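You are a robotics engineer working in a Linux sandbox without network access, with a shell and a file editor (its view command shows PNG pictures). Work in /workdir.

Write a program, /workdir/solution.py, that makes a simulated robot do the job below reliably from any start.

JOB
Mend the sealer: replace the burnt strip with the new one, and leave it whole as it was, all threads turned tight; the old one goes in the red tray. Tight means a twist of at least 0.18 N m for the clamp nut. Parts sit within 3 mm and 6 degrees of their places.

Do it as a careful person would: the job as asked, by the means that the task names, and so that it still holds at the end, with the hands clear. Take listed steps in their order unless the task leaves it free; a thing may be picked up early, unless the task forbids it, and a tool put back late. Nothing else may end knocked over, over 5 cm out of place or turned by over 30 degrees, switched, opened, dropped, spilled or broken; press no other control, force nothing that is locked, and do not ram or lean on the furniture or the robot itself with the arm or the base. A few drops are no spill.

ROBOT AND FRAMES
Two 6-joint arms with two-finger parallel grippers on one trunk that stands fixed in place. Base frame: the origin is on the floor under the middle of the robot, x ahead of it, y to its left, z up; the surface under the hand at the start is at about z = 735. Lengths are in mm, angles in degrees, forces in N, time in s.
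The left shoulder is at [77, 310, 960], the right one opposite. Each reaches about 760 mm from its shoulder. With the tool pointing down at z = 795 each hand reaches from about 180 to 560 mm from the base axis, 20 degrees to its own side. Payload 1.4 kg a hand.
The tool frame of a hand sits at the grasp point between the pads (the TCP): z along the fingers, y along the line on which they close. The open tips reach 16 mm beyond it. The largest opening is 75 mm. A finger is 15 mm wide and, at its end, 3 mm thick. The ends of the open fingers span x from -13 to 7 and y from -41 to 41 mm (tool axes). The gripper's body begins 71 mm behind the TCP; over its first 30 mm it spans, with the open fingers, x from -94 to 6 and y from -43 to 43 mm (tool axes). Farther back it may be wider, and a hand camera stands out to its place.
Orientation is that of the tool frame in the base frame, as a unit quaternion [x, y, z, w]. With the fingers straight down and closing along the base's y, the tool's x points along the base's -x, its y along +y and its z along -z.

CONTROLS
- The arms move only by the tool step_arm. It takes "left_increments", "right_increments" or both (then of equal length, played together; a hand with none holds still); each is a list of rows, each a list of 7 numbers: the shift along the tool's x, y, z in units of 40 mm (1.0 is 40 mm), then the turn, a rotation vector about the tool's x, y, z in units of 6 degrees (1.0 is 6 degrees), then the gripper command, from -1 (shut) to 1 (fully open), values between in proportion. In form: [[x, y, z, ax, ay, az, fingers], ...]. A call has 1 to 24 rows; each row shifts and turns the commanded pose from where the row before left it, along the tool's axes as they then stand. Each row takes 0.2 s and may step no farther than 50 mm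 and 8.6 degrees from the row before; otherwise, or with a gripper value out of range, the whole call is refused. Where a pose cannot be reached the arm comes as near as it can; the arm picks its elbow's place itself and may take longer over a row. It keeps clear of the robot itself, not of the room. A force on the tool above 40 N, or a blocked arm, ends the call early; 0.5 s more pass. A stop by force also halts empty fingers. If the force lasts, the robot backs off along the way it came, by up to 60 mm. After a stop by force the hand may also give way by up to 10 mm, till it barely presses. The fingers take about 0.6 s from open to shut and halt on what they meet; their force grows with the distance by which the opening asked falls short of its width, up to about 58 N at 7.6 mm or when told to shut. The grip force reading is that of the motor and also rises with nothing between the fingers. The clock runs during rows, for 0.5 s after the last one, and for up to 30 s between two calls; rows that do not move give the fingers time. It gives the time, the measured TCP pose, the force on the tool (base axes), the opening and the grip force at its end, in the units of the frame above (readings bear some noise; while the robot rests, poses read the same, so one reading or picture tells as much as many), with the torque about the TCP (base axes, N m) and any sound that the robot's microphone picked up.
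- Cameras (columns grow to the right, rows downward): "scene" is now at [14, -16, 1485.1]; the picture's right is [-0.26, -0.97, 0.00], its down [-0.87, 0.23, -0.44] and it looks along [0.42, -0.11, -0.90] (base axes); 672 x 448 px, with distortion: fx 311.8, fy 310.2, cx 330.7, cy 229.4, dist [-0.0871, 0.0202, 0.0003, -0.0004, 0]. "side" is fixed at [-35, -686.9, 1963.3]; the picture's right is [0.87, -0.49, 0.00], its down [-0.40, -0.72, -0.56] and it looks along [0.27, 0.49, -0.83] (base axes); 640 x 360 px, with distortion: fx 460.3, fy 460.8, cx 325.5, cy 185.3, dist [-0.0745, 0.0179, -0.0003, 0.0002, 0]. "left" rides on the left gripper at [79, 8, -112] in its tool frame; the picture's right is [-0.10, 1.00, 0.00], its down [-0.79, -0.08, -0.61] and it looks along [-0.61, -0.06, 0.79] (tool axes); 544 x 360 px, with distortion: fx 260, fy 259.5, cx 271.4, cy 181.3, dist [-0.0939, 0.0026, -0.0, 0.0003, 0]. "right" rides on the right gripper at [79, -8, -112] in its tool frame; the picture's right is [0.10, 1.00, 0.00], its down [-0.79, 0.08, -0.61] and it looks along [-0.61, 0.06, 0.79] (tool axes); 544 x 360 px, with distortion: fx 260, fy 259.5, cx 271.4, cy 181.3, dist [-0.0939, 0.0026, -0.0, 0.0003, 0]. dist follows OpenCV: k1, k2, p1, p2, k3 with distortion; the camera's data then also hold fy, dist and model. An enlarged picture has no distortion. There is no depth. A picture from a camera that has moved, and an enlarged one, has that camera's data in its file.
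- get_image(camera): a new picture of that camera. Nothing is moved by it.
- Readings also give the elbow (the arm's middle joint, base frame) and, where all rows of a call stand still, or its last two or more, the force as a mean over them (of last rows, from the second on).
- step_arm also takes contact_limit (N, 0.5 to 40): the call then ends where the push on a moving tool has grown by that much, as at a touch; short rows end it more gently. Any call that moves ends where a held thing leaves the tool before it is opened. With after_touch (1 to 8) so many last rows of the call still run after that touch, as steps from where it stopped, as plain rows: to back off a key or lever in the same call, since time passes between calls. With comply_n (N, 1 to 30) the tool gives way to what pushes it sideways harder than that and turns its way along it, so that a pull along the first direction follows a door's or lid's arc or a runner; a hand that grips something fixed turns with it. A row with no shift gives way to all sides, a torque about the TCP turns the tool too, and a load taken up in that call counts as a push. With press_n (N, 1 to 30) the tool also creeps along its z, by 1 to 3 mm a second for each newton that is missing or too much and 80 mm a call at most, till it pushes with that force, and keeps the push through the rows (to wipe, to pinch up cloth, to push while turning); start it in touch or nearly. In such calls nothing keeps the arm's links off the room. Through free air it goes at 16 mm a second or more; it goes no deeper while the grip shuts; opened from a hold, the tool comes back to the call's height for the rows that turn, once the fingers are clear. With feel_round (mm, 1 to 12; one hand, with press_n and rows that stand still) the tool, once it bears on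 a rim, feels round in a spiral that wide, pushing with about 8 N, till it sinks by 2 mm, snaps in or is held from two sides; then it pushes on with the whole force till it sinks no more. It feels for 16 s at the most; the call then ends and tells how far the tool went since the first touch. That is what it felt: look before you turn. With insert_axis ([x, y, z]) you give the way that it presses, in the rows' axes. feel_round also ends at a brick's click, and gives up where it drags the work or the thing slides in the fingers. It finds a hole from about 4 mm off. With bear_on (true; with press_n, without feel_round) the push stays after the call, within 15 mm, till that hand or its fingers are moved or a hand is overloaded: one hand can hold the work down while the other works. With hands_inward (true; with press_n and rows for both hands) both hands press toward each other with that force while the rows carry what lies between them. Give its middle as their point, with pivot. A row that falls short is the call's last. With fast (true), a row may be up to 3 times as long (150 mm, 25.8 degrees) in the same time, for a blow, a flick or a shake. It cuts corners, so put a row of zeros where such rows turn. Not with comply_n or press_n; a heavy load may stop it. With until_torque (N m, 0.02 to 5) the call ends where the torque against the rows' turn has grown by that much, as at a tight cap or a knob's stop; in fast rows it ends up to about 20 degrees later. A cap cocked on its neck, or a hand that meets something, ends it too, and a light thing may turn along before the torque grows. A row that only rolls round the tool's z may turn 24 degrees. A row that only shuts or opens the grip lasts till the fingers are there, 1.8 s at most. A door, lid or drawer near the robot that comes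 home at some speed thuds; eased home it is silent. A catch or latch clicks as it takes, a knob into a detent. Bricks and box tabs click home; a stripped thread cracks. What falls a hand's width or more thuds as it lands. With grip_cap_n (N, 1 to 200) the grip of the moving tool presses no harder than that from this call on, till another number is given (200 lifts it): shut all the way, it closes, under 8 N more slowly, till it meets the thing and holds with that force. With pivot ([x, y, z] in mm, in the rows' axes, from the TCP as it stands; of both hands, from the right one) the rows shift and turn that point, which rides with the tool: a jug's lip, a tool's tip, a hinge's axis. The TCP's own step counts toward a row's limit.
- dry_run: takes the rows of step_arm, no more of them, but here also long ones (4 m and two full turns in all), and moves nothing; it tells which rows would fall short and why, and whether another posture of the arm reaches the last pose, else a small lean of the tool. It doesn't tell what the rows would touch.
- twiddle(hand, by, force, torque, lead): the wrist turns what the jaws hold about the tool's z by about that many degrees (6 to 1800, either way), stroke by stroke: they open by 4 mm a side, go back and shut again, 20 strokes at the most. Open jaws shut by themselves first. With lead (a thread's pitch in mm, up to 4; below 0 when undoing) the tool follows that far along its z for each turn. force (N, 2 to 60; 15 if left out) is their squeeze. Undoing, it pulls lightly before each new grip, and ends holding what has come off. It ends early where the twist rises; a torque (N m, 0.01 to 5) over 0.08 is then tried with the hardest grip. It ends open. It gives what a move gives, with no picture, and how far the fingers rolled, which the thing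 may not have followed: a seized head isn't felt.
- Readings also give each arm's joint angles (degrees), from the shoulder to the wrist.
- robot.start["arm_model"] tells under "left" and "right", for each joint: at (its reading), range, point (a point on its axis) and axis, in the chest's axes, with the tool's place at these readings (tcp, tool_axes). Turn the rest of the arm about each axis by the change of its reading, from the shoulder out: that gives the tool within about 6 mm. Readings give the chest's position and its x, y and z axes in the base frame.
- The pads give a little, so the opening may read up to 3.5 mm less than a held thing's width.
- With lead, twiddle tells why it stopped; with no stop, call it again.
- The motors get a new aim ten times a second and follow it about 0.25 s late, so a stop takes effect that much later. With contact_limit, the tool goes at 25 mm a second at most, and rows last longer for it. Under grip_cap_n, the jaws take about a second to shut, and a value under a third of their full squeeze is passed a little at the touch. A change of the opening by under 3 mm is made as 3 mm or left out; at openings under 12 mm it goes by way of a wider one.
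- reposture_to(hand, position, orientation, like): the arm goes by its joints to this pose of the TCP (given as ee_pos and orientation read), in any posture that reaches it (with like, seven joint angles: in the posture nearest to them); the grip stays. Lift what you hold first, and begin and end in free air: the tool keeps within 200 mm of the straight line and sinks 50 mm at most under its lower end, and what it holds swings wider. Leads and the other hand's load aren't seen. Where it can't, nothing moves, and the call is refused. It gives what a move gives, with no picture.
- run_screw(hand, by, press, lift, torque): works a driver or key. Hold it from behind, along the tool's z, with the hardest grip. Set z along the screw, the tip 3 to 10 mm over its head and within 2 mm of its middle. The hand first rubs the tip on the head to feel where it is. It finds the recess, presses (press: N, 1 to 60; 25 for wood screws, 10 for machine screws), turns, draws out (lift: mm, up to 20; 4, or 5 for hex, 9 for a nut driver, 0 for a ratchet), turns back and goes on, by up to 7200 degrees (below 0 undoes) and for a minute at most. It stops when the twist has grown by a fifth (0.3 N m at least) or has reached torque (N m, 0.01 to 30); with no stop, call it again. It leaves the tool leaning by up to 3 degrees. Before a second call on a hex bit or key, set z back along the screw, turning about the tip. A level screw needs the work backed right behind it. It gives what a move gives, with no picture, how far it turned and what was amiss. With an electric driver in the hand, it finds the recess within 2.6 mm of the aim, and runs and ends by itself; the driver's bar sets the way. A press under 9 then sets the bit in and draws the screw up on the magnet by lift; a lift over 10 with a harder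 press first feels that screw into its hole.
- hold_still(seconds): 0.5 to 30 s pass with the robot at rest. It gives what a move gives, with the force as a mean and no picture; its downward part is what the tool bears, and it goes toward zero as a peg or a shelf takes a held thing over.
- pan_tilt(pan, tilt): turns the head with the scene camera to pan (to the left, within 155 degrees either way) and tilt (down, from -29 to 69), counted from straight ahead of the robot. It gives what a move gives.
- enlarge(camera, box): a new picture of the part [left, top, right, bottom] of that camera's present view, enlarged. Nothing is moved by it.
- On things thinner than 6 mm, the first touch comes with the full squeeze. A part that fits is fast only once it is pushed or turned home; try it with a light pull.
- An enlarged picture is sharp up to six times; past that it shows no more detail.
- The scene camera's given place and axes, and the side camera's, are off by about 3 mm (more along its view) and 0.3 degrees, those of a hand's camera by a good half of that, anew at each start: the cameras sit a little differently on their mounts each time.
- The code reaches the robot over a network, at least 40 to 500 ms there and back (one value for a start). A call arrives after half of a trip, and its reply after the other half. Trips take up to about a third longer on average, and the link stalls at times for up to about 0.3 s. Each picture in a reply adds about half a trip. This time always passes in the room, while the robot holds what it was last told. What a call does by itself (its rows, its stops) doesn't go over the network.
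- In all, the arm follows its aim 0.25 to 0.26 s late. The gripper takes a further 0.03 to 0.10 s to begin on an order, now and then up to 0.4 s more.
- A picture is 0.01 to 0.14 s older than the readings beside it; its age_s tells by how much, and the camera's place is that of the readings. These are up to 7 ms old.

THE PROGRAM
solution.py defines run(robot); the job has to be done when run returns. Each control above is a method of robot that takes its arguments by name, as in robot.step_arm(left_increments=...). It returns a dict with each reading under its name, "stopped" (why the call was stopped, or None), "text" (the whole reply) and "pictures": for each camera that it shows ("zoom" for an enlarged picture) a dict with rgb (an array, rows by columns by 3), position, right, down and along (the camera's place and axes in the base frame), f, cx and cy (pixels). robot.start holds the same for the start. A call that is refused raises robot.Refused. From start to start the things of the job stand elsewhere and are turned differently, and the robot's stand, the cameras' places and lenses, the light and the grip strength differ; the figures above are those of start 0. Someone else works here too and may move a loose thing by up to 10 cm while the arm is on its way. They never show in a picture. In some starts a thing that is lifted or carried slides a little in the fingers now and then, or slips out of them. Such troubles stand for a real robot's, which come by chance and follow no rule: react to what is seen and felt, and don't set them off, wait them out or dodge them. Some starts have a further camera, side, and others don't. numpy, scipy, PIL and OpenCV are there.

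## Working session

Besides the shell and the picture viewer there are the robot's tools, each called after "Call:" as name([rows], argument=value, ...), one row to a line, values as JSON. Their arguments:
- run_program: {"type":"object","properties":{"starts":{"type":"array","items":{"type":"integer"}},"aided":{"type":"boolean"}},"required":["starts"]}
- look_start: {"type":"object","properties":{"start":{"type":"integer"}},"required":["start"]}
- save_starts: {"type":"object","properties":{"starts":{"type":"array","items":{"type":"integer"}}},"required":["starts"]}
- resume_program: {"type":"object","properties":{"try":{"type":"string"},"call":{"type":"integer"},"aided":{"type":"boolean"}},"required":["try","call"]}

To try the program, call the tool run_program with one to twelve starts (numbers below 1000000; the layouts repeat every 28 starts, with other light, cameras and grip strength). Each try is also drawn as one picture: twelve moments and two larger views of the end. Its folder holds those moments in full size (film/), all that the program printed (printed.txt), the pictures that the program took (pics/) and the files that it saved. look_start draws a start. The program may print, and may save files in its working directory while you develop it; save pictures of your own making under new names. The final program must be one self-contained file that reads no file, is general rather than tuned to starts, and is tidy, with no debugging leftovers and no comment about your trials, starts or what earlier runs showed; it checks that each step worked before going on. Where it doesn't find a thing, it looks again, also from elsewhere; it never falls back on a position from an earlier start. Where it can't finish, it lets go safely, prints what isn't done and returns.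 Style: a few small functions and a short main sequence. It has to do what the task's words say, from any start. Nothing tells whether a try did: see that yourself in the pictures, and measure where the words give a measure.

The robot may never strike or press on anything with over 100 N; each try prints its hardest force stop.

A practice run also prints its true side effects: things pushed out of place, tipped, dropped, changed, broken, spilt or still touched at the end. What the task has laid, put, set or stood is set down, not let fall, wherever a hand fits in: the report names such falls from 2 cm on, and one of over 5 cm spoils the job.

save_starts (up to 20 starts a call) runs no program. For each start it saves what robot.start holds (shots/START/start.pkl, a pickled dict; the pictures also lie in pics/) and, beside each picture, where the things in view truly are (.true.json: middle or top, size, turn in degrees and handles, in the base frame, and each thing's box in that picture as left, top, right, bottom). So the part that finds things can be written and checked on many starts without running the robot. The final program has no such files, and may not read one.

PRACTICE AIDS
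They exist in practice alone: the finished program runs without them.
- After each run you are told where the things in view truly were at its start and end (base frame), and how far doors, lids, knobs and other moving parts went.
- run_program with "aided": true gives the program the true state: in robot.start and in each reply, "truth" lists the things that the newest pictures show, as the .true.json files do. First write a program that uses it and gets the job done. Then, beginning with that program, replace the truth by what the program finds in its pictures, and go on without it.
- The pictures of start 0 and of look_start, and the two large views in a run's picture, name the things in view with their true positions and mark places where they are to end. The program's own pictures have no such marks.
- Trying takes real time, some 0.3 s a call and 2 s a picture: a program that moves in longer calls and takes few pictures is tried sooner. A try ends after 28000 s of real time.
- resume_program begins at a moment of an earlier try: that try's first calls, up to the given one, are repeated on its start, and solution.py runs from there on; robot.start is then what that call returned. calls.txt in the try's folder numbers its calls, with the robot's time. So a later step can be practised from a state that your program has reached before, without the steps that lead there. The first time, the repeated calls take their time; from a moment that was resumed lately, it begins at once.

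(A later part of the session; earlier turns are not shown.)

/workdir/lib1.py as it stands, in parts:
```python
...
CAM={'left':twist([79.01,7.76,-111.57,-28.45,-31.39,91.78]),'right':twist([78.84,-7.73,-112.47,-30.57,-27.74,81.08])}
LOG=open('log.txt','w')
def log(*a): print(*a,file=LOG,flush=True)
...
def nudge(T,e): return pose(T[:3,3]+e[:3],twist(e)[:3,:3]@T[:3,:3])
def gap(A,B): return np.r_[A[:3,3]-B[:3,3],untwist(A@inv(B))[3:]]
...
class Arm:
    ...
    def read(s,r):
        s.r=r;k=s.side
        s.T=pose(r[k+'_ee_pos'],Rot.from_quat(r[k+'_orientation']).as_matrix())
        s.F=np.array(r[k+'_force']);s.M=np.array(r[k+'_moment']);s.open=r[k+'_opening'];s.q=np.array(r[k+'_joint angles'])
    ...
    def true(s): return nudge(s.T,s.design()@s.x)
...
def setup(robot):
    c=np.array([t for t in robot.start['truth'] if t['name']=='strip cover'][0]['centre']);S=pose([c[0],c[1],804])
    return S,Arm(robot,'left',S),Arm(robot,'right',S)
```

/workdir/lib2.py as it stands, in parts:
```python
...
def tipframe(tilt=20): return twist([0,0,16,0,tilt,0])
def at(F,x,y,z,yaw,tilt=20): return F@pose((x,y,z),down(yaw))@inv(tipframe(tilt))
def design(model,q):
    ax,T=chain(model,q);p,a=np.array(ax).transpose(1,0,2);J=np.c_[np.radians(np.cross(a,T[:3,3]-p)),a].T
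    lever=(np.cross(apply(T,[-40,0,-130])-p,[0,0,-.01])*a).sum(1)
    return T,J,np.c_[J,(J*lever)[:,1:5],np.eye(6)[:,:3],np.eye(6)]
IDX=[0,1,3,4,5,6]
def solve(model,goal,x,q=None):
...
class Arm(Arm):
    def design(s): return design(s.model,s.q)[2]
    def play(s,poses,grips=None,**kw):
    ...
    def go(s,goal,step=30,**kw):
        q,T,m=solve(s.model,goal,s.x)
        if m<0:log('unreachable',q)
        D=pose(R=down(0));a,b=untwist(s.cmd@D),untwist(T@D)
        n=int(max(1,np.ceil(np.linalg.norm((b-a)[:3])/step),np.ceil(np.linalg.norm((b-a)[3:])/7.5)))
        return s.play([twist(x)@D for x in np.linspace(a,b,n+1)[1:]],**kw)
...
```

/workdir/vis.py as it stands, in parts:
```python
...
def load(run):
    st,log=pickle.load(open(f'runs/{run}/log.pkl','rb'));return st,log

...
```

View /workdir/tmp/a.png

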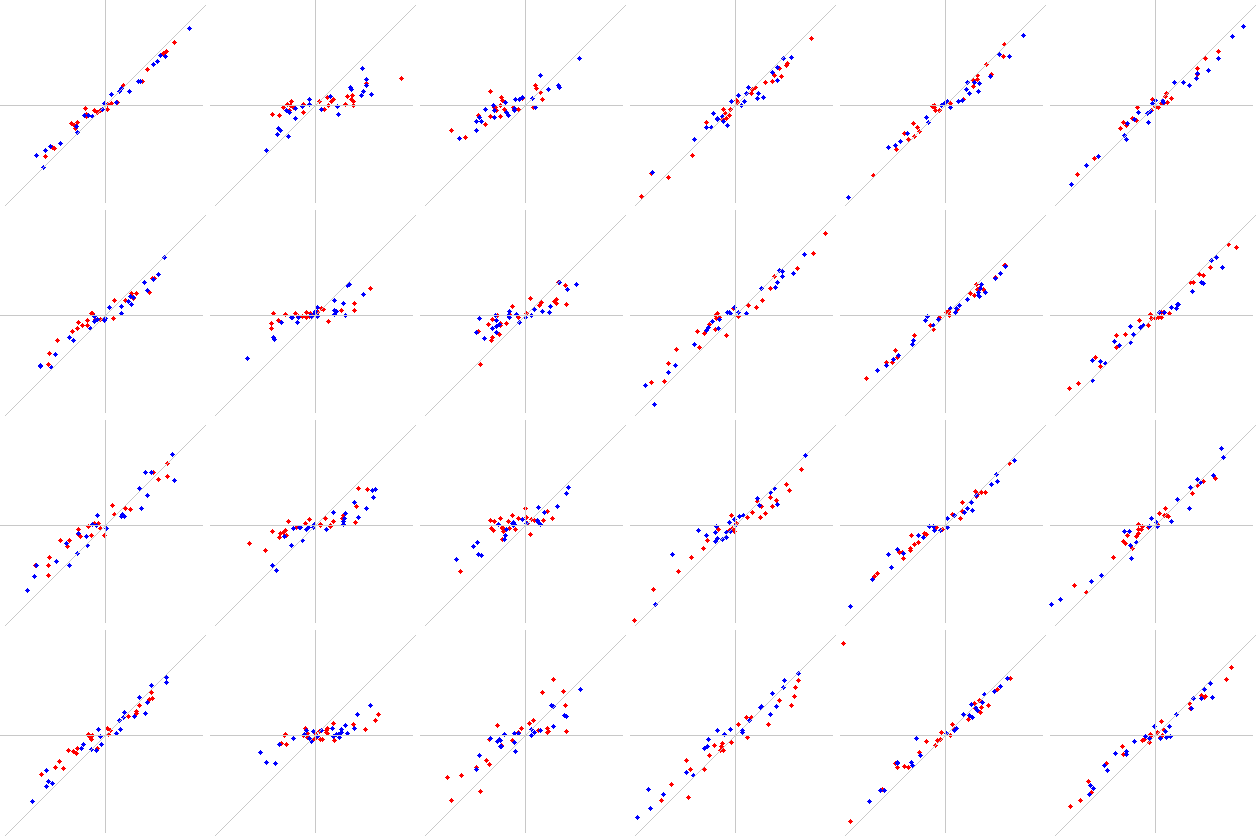

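```bash
cd /workdir && cat > exp.py <<'EOF'
BAND=np.array([.2,.6,.4,.2,.2,.25])
def tiperr(A,goal): return gap(goal@tipframe(),A.true()@tipframe())
def run(robot):
    S,L,R=setup(robot);rng=np.random.default_rng(1);D=[];A=R;s=np.zeros(6)
    def move(poses):
        nonlocal s
        J=design(A.model,A.q)[1];c,T=A.cmd,A.T;A.play(poses)
        s=np.clip(s+np.linalg.solve(J,gap(A.cmd,c)-gap(A.T,T))/BAND,-1,1);D.append((mode,A.cmd,A.T,A.q))
    for mode in('A1','A3','dither','dither2'):
        for k in range(8):
            goal=at(S,*(rng.uniform(-8,8,3)+[-20,-120,90]),rng.uniform(0,20)+60);A.go(goal);s=np.clip(np.linalg.solve(design(A.model,A.q)[1],gap(A.cmd,A.T))/BAND,-1,1);out=[]
            for it in range(6):
                out.append(np.linalg.norm(tiperr(A,goal)[:3]))
                if it==5:break
                J=design(A.model,A.q)[1];e=np.linalg.solve(J,gap(goal,A.true()))
                if mode[0]=='A':
                    w=np.clip(abs(e)/.08,0,1);d=e+w*(np.sign(e)-s)*BAND;n=int(mode[1])
                    move([nudge(A.cmd,J@d*(i+1)/n) for i in range(n)])
                else:
                    c=nudge(A.cmd,J@e) if it else A.cmd
                    amp=[1.6,-1.4,1.2,-1.05,.9,-.75,.6,-.4,0] if mode=='dither' else np.repeat([1.4,-1.1,.85,-.6,0],2)
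                    move([nudge(c,J@(BAND*a*[1,1,-1,1,1,1])) for a in amp])
            log(mode,np.array(out))
    pickle.dump((robot.start['arm_model'],D),open('d.pkl','wb'))
EOF
cat vis.py lib1.py lib2.py exp.py > solution.py
```

```text
(no output)
```

Call:
run_program(starts=[3], aided=true)

```text
start 3: the program ran to its end; ended at 339 s after 192 calls; force stops 0; side effects: none; picture: runs/013_start3/film.png
truly, at the start (base frame, mm): new strip middle [310.0, -270.0, 759.0], turned -90.0 degrees; strip cover middle [445.0, 0.0, 811.0], turned -90.0 degrees; clamp collar middle [445.0, 120.0, 813.0], turned -90.0 degrees; clamp collar middle [445.0, -120.0, 813.0], turned -90.0 degrees; clamp nut middle [445.0, 120.0, 826.0], turned -90.0 degrees; clamp nut middle [445.0, -120.0, 826.0], turned -90.0 degrees; red tray top [415.0, 330.0, 750.0], turned -90.0 degrees; scrap tray middle [415.0, 330.0, 759.0], turned -90.0 degrees; bag sealer middle [462.0, 0.0, 810.0], turned -90.0 degrees; green work board middle [395.0, 0.0, 744.0], turned -90.0 degrees; sealer leaflet middle [673.0, -6.0, 868.0], turned -90.0 degrees
truly, at the end (base frame, mm): new strip middle [310.0, -270.0, 759.0], turned -90.0 degrees; strip cover middle [445.0, 0.0, 811.0], turned -90.0 degrees; clamp collar middle [445.0, 120.0, 813.0], turned -90.0 degrees; clamp collar middle [445.0, -120.0, 813.0], turned -90.0 degrees; clamp nut middle [445.0, 120.0, 826.0], turned -90.0 degrees; clamp nut middle [445.0, -120.0, 826.0], turned -90.0 degrees; red tray top [415.0, 330.0, 750.0], turned -90.0 degrees; bag sealer middle [462.0, 0.0, 810.0], turned -90.0 degrees; green work board middle [395.0, 0.0, 744.0], turned -90.0 degrees; scrap tray middle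 [415.0, 330.0, 759.0], turned -90.0 degrees; sealer leaflet middle [673.0, -6.0, 868.0], turned -90.0 degrees
```

```bash
cd /workdir; cat runs/013_start3/log.txt
```

```text
A1 [5.08 2.19 1.7  1.98 0.58 2.17]
A1 [4.5  1.35 1.37 1.6  0.84 1.45]
A1 [1.52 0.86 0.77 0.84 0.42 1.32]
A1 [5.73 3.89 2.58 1.15 0.48 0.64]
A1 [5.37 0.64 0.4  0.79 0.16 0.56]
A1 [1.92 0.69 0.94 0.56 0.68 0.59]
A1 [2.72 2.06 1.   2.87 2.09 1.76]
A1 [5.83 1.72 1.21 1.29 1.43 1.41]
A3 [1.98 0.33 0.75 0.8  0.52 1.02]
A3 [2.96 0.91 0.28 0.32 1.25 0.89]
A3 [2.18 1.12 1.05 1.68 0.99 1.56]
A3 [4.26 2.03 2.01 2.69 1.23 1.14]
A3 [3.68 0.96 1.02 2.05 2.71 1.83]
A3 [3.27 1.9  0.82 1.55 1.75 1.76]
A3 [3.1  0.6  0.77 1.07 1.51 0.77]
A3 [3.51 1.04 1.95 0.79 0.4  1.06]
dither [3.64 0.77 1.48 0.19 0.67 0.64]
dither [3.23 1.24 0.68 0.66 1.47 1.15]
dither [4.86 2.55 0.73 2.52 1.27 0.37]
dither [2.49 0.65 1.3  1.07 0.91 0.21]
dither [5.39 2.76 1.14 0.61 0.83 0.98]
dither [3.04 2.19 0.65 0.94 0.78 0.68]
dither [2.53 2.14 0.58 0.8  0.69 1.11]
dither [7.56 2.98 0.88 0.65 1.83 1.21]
dither2 [1.86 2.28 0.33 1.65 0.43 1.  ]
dither2 [5.7  3.47 0.97 0.78 1.06 1.41]
dither2 [2.55 2.4  1.1  0.3  0.95 1.15]
dither2 [4.3  2.65 1.44 0.76 1.28 1.11]
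dither2 [4.16 2.72 1.11 1.21 0.88 0.68]
dither2 [4.69 4.46 0.37 1.56 0.68 1.89]
dither2 [2.79 2.4  1.92 0.73 1.65 0.76]
dither2 [5.54 4.32 0.64 0.6  0.79 0.63]
```

```bash
cd /workdir && cat > t5.py <<'EOF'
import sys
exec(open('vis.py').read());exec(open('lib1.py').read().replace("LOG=open('log.txt','w')",""));exec(open('lib2.py').read())
m,D=pickle.load(open(f'runs/013_start3/d.pkl','rb'));prev=None
for i,(mode,cmd,T,q) in enumerate(D):
    J=design(m['right'],q)[1];e=np.linalg.solve(J,gap(cmd,T))
    if i%5==0: print()
    if i%5 and (i<15 or 40<=i<70 or 80<=i<100):
        print(mode,'dcmd',np.linalg.solve(J,gap(cmd,prev[0])),'moved',np.linalg.solve(J,gap(T,prev[1])),'lag',e,'dq',(q-prev[2])[IDX])
    prev=cmd,T,q
EOF
python3 t5.py | cat -s
```

```text
A1 dcmd [0.03 0.03 0.66 0.4  0.39 0.06] moved [ 0.18  0.29  0.01  0.38  0.19 -0.12] lag [ 0.24  0.56 -0.1   0.21  0.08 -0.08] dq [0.2 0.3 0.  0.3 0.2 0. ]
A1 dcmd [-0.4  -1.2   0.12 -0.04 -0.4   0.44] moved [-0.01 -0.14  0.21 -0.06 -0.09  0.16] lag [-0.15 -0.5  -0.18  0.22 -0.23  0.21] dq [-0.1 -0.1  0.1  0.1 -0.2  0.1]
A1 dcmd [-0.14 -0.12 -0.79  0.05 -0.02 -0.22] moved [-0.26 -0.15 -0.04  0.01 -0.2   0.04] lag [-0.03 -0.48 -0.93  0.26 -0.05 -0.05] dq [-0.3 -0.1 -0.1  0.1 -0.2 -0.1]
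A1 dcmd [ 0.4   0.28 -0.11  0.04  0.4  -0.26] moved [ 0.23  0.1  -0.58  0.33  0.1  -0.17] lag [ 0.13 -0.28 -0.48 -0.02  0.25 -0.14] dq [ 0.3  0.  -0.4  0.2  0.1 -0.1]

A1 dcmd [ 0.17 -0.21  0.34 -0.17 -0.4  -0.35] moved [ 0.03 -0.6   1.01 -0.61 -0.14 -0.03] lag [-0.1  -0.49  0.05 -0.09  0.01 -0.1 ] dq [ 0.1 -0.6  1.  -0.6 -0.1  0. ]
A1 dcmd [ 0.02  1.2  -0.8   0.44 -0.14 -0.07] moved [ 0.05 -0.03  0.11 -0.09  0.01  0.05] lag [-0.13  0.74 -0.86  0.44 -0.14 -0.21] dq [0.  0.1 0.  0.  0.  0.1]
A1 dcmd [-0.12  0.43 -0.79  0.54 -0.15 -0.08] moved [-0.02  0.71 -1.33  0.96  0.04 -0.06] lag [-0.23  0.46 -0.34  0.02 -0.33 -0.23] dq [ 0.   0.6 -1.2  0.8  0.   0. ]
A1 dcmd [-0.04 -1.2   0.81 -0.43 -0.19 -0.01] moved [-0.09 -0.16  0.2  -0.36 -0.29  0.09] lag [-0.19 -0.59  0.26 -0.05 -0.23 -0.32] dq [-0.1 -0.1  0.1 -0.2 -0.2  0. ]

A1 dcmd [-0.02  0.03 -0.2   0.1  -0.06  0.5 ] moved [-0.09 -0.03 -0.11  0.17 -0.2   0.26] lag [-0.17  0.7  -0.69  0.33 -0.2   0.11] dq [-0.1  0.  -0.2  0.2 -0.1  0.2]
A1 dcmd [ 0.34  0.07 -0.08 -0.37  0.4  -0.5 ] moved [ 0.12  0.05 -0.07 -0.21  0.05 -0.28] lag [ 0.05  0.72 -0.7   0.17  0.15 -0.11] dq [ 0.1  0.   0.  -0.3  0.  -0.2]
A1 dcmd [-0.24  0.02 -0.02  0.37  0.09  0.5 ] moved [-0.1   0.16 -0.31  0.47  0.09  0.27] lag [-0.08  0.57 -0.41  0.07  0.15  0.12] dq [-0.1  0.1 -0.2  0.4  0.   0.1]
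A1 dcmd [ 0.19 -1.2   0.8  -0.4   0.01 -0.5 ] moved [ 0.2  -0.11  0.07 -0.06 -0.04 -0.36] lag [-0.09 -0.52  0.32 -0.27  0.2  -0.02] dq [ 0.2 -0.1  0.   0.   0.  -0.3]

A3 dcmd [ 0.19 -0.66  0.8  -0.4   0.4   0.5 ] moved [ 0.06 -0.11  0.33 -0.4   0.14  0.3 ] lag [-0.17  0.05 -0.01  0.15 -0.24  0.06] dq [ 0.  -0.1  0.3 -0.4  0.1  0.2]
A3 dcmd [-0.07  0.54 -0.8   0.4   0.03 -0.48] moved [-0.05  0.    0.02 -0.01 -0.01 -0.05] lag [-0.19  0.59 -0.83  0.56 -0.2  -0.37] dq [ 0.   0.1 -0.1  0.   0.   0. ]
A3 dcmd [ 0.1   0.1  -0.27  0.24  0.04 -0.03] moved [ 0.05  0.12 -0.32  0.22 -0.03 -0.27] lag [-0.14  0.57 -0.78  0.57 -0.14 -0.13] dq [ 0.   0.  -0.2  0.2 -0.1 -0.4]
A3 dcmd [-0.1  -0.88  0.5   0.02  0.06  0.5 ] moved [-0.05 -0.08 -0.07  0.35  0.08  0.24] lag [-0.2  -0.23 -0.21  0.24 -0.15  0.12] dq [ 0.   0.  -0.1  0.4  0.1  0.3]

A3 dcmd [-0.4  -0.02 -0.8   0.39 -0.59 -0.49] moved [-0.3  -0.07 -0.04  0.06 -0.42 -0.13] lag [-0.05 -0.68 -0.41  0.11 -0.14  0.08] dq [-0.2 -0.1 -0.1  0.  -0.2 -0.1]
A3 dcmd [-0.05  0.77 -0.05  0.08 -0.16  0.18] moved [-0.11  0.06 -0.03  0.   -0.23  0.08] lag [ 0.01  0.03 -0.42  0.19 -0.07  0.18] dq [-0.1  0.   0.   0.  -0.3  0. ]
A3 dcmd [ 0.31 -0.11 -0.02  0.08  0.35 -0.14] moved [ 0.18 -0.07 -0.07 -0.01  0.13  0.02] lag [ 0.14 -0.02 -0.37  0.28  0.14  0.02] dq [ 0.1  0.  -0.1  0.1  0.1  0. ]
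A3 dcmd [-0.31  0.44  0.57  0.09 -0.29 -0.08] moved [-0.21  0.14  0.07  0.18 -0.12 -0.07] lag [ 0.03  0.28  0.14  0.19 -0.02  0.01] dq [-0.1  0.   0.3 -0.1  0.   0. ]

A3 dcmd [-0.08  0.29 -0.22  0.16 -0.07 -0.18] moved [-0.24  0.53 -0.33  0.27 -0.41 -0.56] lag [-0.15  0.67 -0.53  0.28 -0.2  -0.26] dq [-0.3  0.4 -0.3  0.2 -0.5 -0.5]
A3 dcmd [ 0.4 -1.2  0.8 -0.4  0.4  0.5] moved [ 0.17 -0.04  0.07 -0.14 -0.11 -0.06] lag [ 0.07 -0.49  0.2   0.02  0.31  0.3 ] dq [ 0.3 -0.1  0.1 -0.2  0.1  0.1]
A3 dcmd [-0.09 -0.19  0.04  0.19  0.45  0.43] moved [ 0.08 -0.1   0.1   0.    0.67  0.47] lag [-0.1  -0.58  0.14  0.21  0.09  0.26] dq [-0.1  0.   0.   0.2  0.5  0.4]
A3 dcmd [-0.31 -0.09 -0.62  0.11 -0.4  -0.23] moved [-0.26  0.1  -0.21  0.42 -0.36 -0.09] lag [-0.14 -0.77 -0.26 -0.11  0.05  0.12] dq [-0.1  0.   0.   0.2 -0.3 -0.1]

A3 dcmd [ 0.4  -1.2   0.8  -0.4   0.4  -0.19] moved [ 0.12 -0.03  0.06 -0.09 -0.06 -0.45] lag [ 0.08 -0.65  0.42 -0.15  0.18 -0.19] dq [ 0.2 -0.1  0.2 -0.3  0.  -0.3]
A3 dcmd [-0.22 -0.28  0.04 -0.16  0.19  0.5 ] moved [-0.11 -0.17  0.36 -0.21  0.11  0.04] lag [-0.03 -0.76  0.1  -0.1   0.26  0.26] dq [-0.1 -0.1  0.2  0.   0.1  0. ]
A3 dcmd [ 0.2  -0.1  -0.81  0.24  0.09  0.21] moved [ 0.08 -0.31 -0.24 -0.11  0.01  0.35] lag [ 0.09 -0.53 -0.48  0.25  0.34  0.12] dq [ 0.1 -0.3 -0.3 -0.1  0.   0.3]
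A3 dcmd [-0.03  1.2  -0.08  0.15  0.08 -0.5 ] moved [-0.01  0.15 -0.24  0.31  0.15 -0.06] lag [ 0.07  0.52 -0.31  0.1   0.26 -0.32] dq [ 0.   0.1 -0.1  0.3  0.2  0. ]

A3 dcmd [-0.4   1.2  -0.8   0.4  -0.26 -0.5 ] moved [-0.25  0.14 -0.18  0.38 -0.21 -0.2 ] lag [-0.16  0.5  -0.54 -0.04 -0.18 -0.19] dq [-0.2  0.1 -0.1  0.3  0.   0. ]
A3 dcmd [ 0.22  0.06 -0.13 -0.4   0.11  0.37] moved [ 0.11  0.18 -0.49 -0.08  0.05  0.09] lag [-0.05  0.38 -0.18 -0.36 -0.12  0.09] dq [ 0.1  0.2 -0.5  0.   0.   0. ]
A3 dcmd [-0.2  -1.2   0.8   0.01 -0.06 -0.15] moved [-0.13  0.02  0.1  -0.31 -0.18  0.01] lag [-0.11 -0.84  0.53 -0.04  0.   -0.07] dq [-0.1  0.   0.2 -0.4 -0.2  0. ]
A3 dcmd [ 0.31 -0.14  0.27  0.38  0.36 -0.12] moved [ 0.03 -0.42  0.64  0.34  0.23 -0.17] lag [ 0.17 -0.57  0.15  0.01  0.13 -0.02] dq [ 0.  -0.4  0.6  0.4  0.2 -0.1]

A3 dcmd [ 0.18 -0.27 -0.   -0.02  0.28  0.26] moved [ 0.19 -0.38  0.02 -0.06  0.18  0.47] lag [ 0.38 -0.82  0.36 -0.26  0.64  0.34] dq [ 0.1 -0.4  0.1 -0.1  0.1  0.5]
A3 dcmd [-0.06  1.2  -0.25  0.22  0.1  -0.5 ] moved [ 0.27 -0.01  0.43 -0.36  0.63 -0.03] lag [ 0.04  0.4  -0.32  0.32  0.11 -0.14] dq [ 0.3  0.   0.3 -0.3  0.7  0. ]
A3 dcmd [-0.34  0.12 -0.55  0.4  -0.53 -0.17] moved [-0.32 -0.08  0.07  0.07 -0.39 -0.01] lag [ 0.03  0.59 -0.94  0.65 -0.02 -0.3 ] dq [-0.3  0.   0.   0.1 -0.4 -0.1]
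A3 dcmd [ 0.21  0.2  -0.53  0.33 -0.13 -0.17] moved [ 0.24  0.16 -0.77  0.49 -0.   -0.17] lag [-0.    0.63 -0.7   0.5  -0.15 -0.3 ] dq [ 0.2  0.1 -0.7  0.4  0.  -0.1]

dither dcmd [-0.09 -0.06  0.13 -0.06 -0.    0.11] moved [-0.16  0.01  0.27 -0.04 -0.06  0.23] lag [-0.03 -0.12 -0.01 -0.08  0.05 -0.01] dq [-0.1 -0.1  0.3  0.   0.   0.3]
dither dcmd [ 0.07 -0.06 -0.14 -0.02  0.05 -0.12] moved [ 0.07  0.04 -0.26  0.06  0.1   0.08] lag [-0.03 -0.22  0.11 -0.15  0.   -0.21] dq [ 0.   0.  -0.2  0.   0.   0.1]
dither dcmd [-0.01 -0.1   0.12 -0.08 -0.05 -0.2 ] moved [ 0.04 -0.12  0.12 -0.19 -0.08 -0.35] lag [-0.08 -0.2   0.1  -0.04  0.03 -0.07] dq [ 0.1  0.   0.  -0.1  0.  -0.4]
dither dcmd [-0.04  0.01 -0.01  0.11  0.03  0.14] moved [ 0.02  0.09 -0.1   0.33  0.07  0.07] lag [-0.15 -0.28  0.2  -0.26 -0.01  0.01] dq [0.  0.  0.  0.2 0.  0. ]

dither dcmd [-0.    0.12 -0.21 -0.    0.18 -0.08] moved [ 0.01  0.29 -0.32  0.12  0.24 -0.03] lag [-0.01 -0.04 -0.1  -0.12  0.13 -0.14] dq [ 0.   0.3 -0.3  0.1  0.2 -0.1]
dither dcmd [-0.01 -0.16  0.11 -0.12 -0.06 -0.05] moved [-0.03  0.08 -0.12  0.1  -0.15 -0.27] lag [-0.   -0.29  0.14 -0.33  0.21  0.08] dq [ 0.   0.   0.  -0.1 -0.1 -0.2]
dither dcmd [ 0.01 -0.24  0.23 -0.21  0.09  0.22] moved [-0.06 -0.1   0.03 -0.29  0.05  0.07] lag [ 0.07 -0.43  0.34 -0.26  0.25  0.22] dq [-0.1 -0.1 -0.1 -0.1  0.   0.1]
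dither dcmd [ 0.07 -0.14  0.2   0.08  0.04  0.14] moved [ 0.23 -0.17  0.43 -0.12  0.22  0.34] lag [-0.08 -0.4   0.11 -0.05  0.06  0.02] dq [ 0.2 -0.1  0.5 -0.1  0.2  0.3]

dither dcmd [-0.22 -0.45  0.31 -0.33  0.1   0.05] moved [-0.32 -0.52  0.52 -0.43 -0.09 -0.  ] lag [-0.12 -0.38  0.1  -0.22  0.3   0.11] dq [-0.3 -0.5  0.5 -0.5 -0.1  0.1]
dither dcmd [ 0.1   0.07 -0.21  0.1   0.2   0.06] moved [ 0.05 -0.08 -0.48  0.28  0.34  0.13] lag [-0.06 -0.22  0.37 -0.4   0.16  0.04] dq [ 0.   0.  -0.6  0.5  0.3  0.1]
dither dcmd [ 0.05  0.15  0.27 -0.17 -0.15 -0.07] moved [ 0.07  0.09  0.2  -0.28 -0.12 -0.07] lag [-0.08 -0.16  0.44 -0.29  0.13  0.04] dq [ 0.1  0.   0.3 -0.4 -0.1 -0.1]
dither dcmd [-0.02  0.06  0.07  0.11 -0.03  0.  ] moved [ 0.02 -0.02  0.29 -0.15  0.03  0.06] lag [-0.11 -0.07  0.21 -0.03  0.07 -0.01] dq [ 0.   0.   0.3 -0.2  0.   0. ]

dither dcmd [ 0.03 -0.09  0.18 -0.27  0.2  -0.05] moved [ 0.05  0.01  0.29 -0.57  0.16 -0.09] lag [-0.   -0.2   0.07  0.03  0.24 -0.01] dq [ 0.   0.   0.3 -0.7  0.1  0. ]
dither dcmd [-0.03 -0.1  -0.11  0.3   0.04  0.04] moved [ 0.08  0.05 -0.14  0.32  0.09  0.02] lag [-0.11 -0.34  0.1   0.01  0.19  0.  ] dq [0.1 0.  0.  0.2 0.1 0. ]
dither dcmd [-0.11 -0.15  0.03 -0.02 -0.05  0.02] moved [-0.09 -0.05 -0.02  0.2   0.   -0.02] lag [-0.12 -0.44  0.16 -0.21  0.14  0.04] dq [-0.1 -0.2  0.   0.2  0.  -0.1]
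dither dcmd [-0.01 -0.09  0.06 -0.22 -0.05  0.04] moved [-0.   -0.2   0.23 -0.38  0.02 -0.12] lag [-0.14 -0.33 -0.01 -0.05  0.07  0.19] dq [ 0.   0.   0.1 -0.3  0.   0. ]
```

```bash
cd /workdir && head -12 runs/013_start3/calls.txt | cut -c1-200
mkdir -p old && cp vis.py lib1.py lib2.py exp.py old/ && python3 - <<'EOF'
import pickle
st=pickle.load(open('/workdir/shots/0/start.pkl','rb'))
print(st.keys());print(st['arm_model']['right'])
import json
for t in json.load(open('/workdir/shots/0/pics/000_scene.true.json')) if 0 else []: print(t)
EOF
ls shots/0 shots/0/pics; cat shots/0/pics/*scene.true.json | head -c 2500
```

```text
1 3.2 s step_arm
2 4.2 s step_arm
3 5.1 s step_arm
4 6.2 s step_arm
5 7.1 s step_arm
6 8.1 s step_arm
7 9.2 s step_arm
8 10.2 s step_arm
9 11.1 s step_arm
10 12.0 s step_arm
11 13.0 s step_arm
12 13.9 s step_arm
dict_keys(['stopped', 'text', 'clock', 'left_ee_pos', 'left_orientation', 'left_force', 'left_moment', 'left_opening', 'left_gripper_force', 'left_joint angles', 'left_elbow', 'right_ee_pos', 'right_orientation', 'right_force', 'right_moment', 'right_opening', 'right_gripper_force', 'right_joint angles', 'right_elbow', 'chest position', 'chest axes', 'head pan, tilt', 'pictures', 'arm_model'])
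{'at': [-34.96, 4.85, 0.0, 96.75, 78.15, 90.67, -34.68], 'range': [[-148.0, 173.0], [-88.0, 118.0], [0.0, 0.0], [2.0, 175.0], [-88.0, 88.0], [2.0, 178.0], [-118.0, 118.0]], 'point': [[60.0, -300.0, -40.9], [76.4, -311.4, 0.0], [76.4, -311.4, 0.0], [94.7, -324.2, 263.1], [301.3, -468.6, 272.6], [333.9, -491.5, 198.7], [301.4, -469.3, 163.3]], 'axis': [[0.0, 0.0, 1.0], [0.573, 0.8196, 0.0], [0.0, 0.0, 0.0], [0.573, 0.8196, 0.0], [0.573, 0.8196, 0.0], [-0.8196, 0.5729, -0.0043], [-0.0032, -0.012, -0.9999]], 'slides': [False, False, False, False, False, False, False], 'tcp': [257.0, -470.6, 32.4], 'tool_axes': [[-1.0, 0.0049, 0.0031], [0.0048, 0.9999, -0.0121], [-0.0032, -0.012, -0.9999]]}
shots/0:
pics
start.pkl

shots/0/pics:
000_left.json
000_left.png
000_left.true.json
000_right.json
000_right.png
000_right.true.json
000_scene.json
000_scene.png
000_scene.true.json
000_side.json
000_side.png
000_side.true.json
{"time_s": 0.0, "things": [{"name": "new strip", "centre": [310.0, -320.0, 759.0], "size": [192.0, 14.0, 10.0], "yaw": -90.0, "tilt": 0, "foot_top_z": [754.0, 764.0], "box": [375, 215, 445, 238]}, {"name": "strip cover", "centre": [445.0, -50.0, 811.0], "size": [272.0, 25.0, 14.0], "yaw": -90.0, "tilt": 0, "foot_top_z": [804.0, 818.0], "box": [244, 182, 350, 213]}, {"name": "clamp collar", "centre": [445.0, 70.0, 813.0], "size": [26.0, 26.0, 11.0], "yaw": -90.0, "tilt": 0, "foot_top_z": [808.0, 819.0], "box": [246, 204, 255, 211]}, {"name": "clamp collar", "centre": [445.0, -170.0, 813.0], "size": [26.0, 26.0, 11.0], "yaw": -90.0, "tilt": 0, "foot_top_z": [808.0, 819.0], "box": [337, 184, 348, 190]}, {"name": "clamp nut", "centre": [445.0, 70.0, 826.0], "size": [27.0, 27.0, 15.0], "yaw": -90.0, "tilt": 0, "foot_top_z": [819.0, 834.0], "box": [243, 197, 255, 209]},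 {"name": "clamp nut", "centre": [445.0, -170.0, 826.0], "size": [27.0, 27.0, 15.0], "yaw": -90.0, "tilt": 0, "foot_top_z": [819.0, 834.0], "box": [337, 177, 348, 188]}, {"name": "red tray", "top": [415.0, 280.0, 750.0], "size": [78.0, 232.0], "yaw": -90.0}, {"name": "scrap tray", "centre": [415.0, 280.0, 759.0], "size": [85.0, 240.0, 26.0], "yaw": -90.0, "tilt": 0, "foot_top_z": [746.0, 772.0], "box": [157, 201, 197, 294]}]}
```

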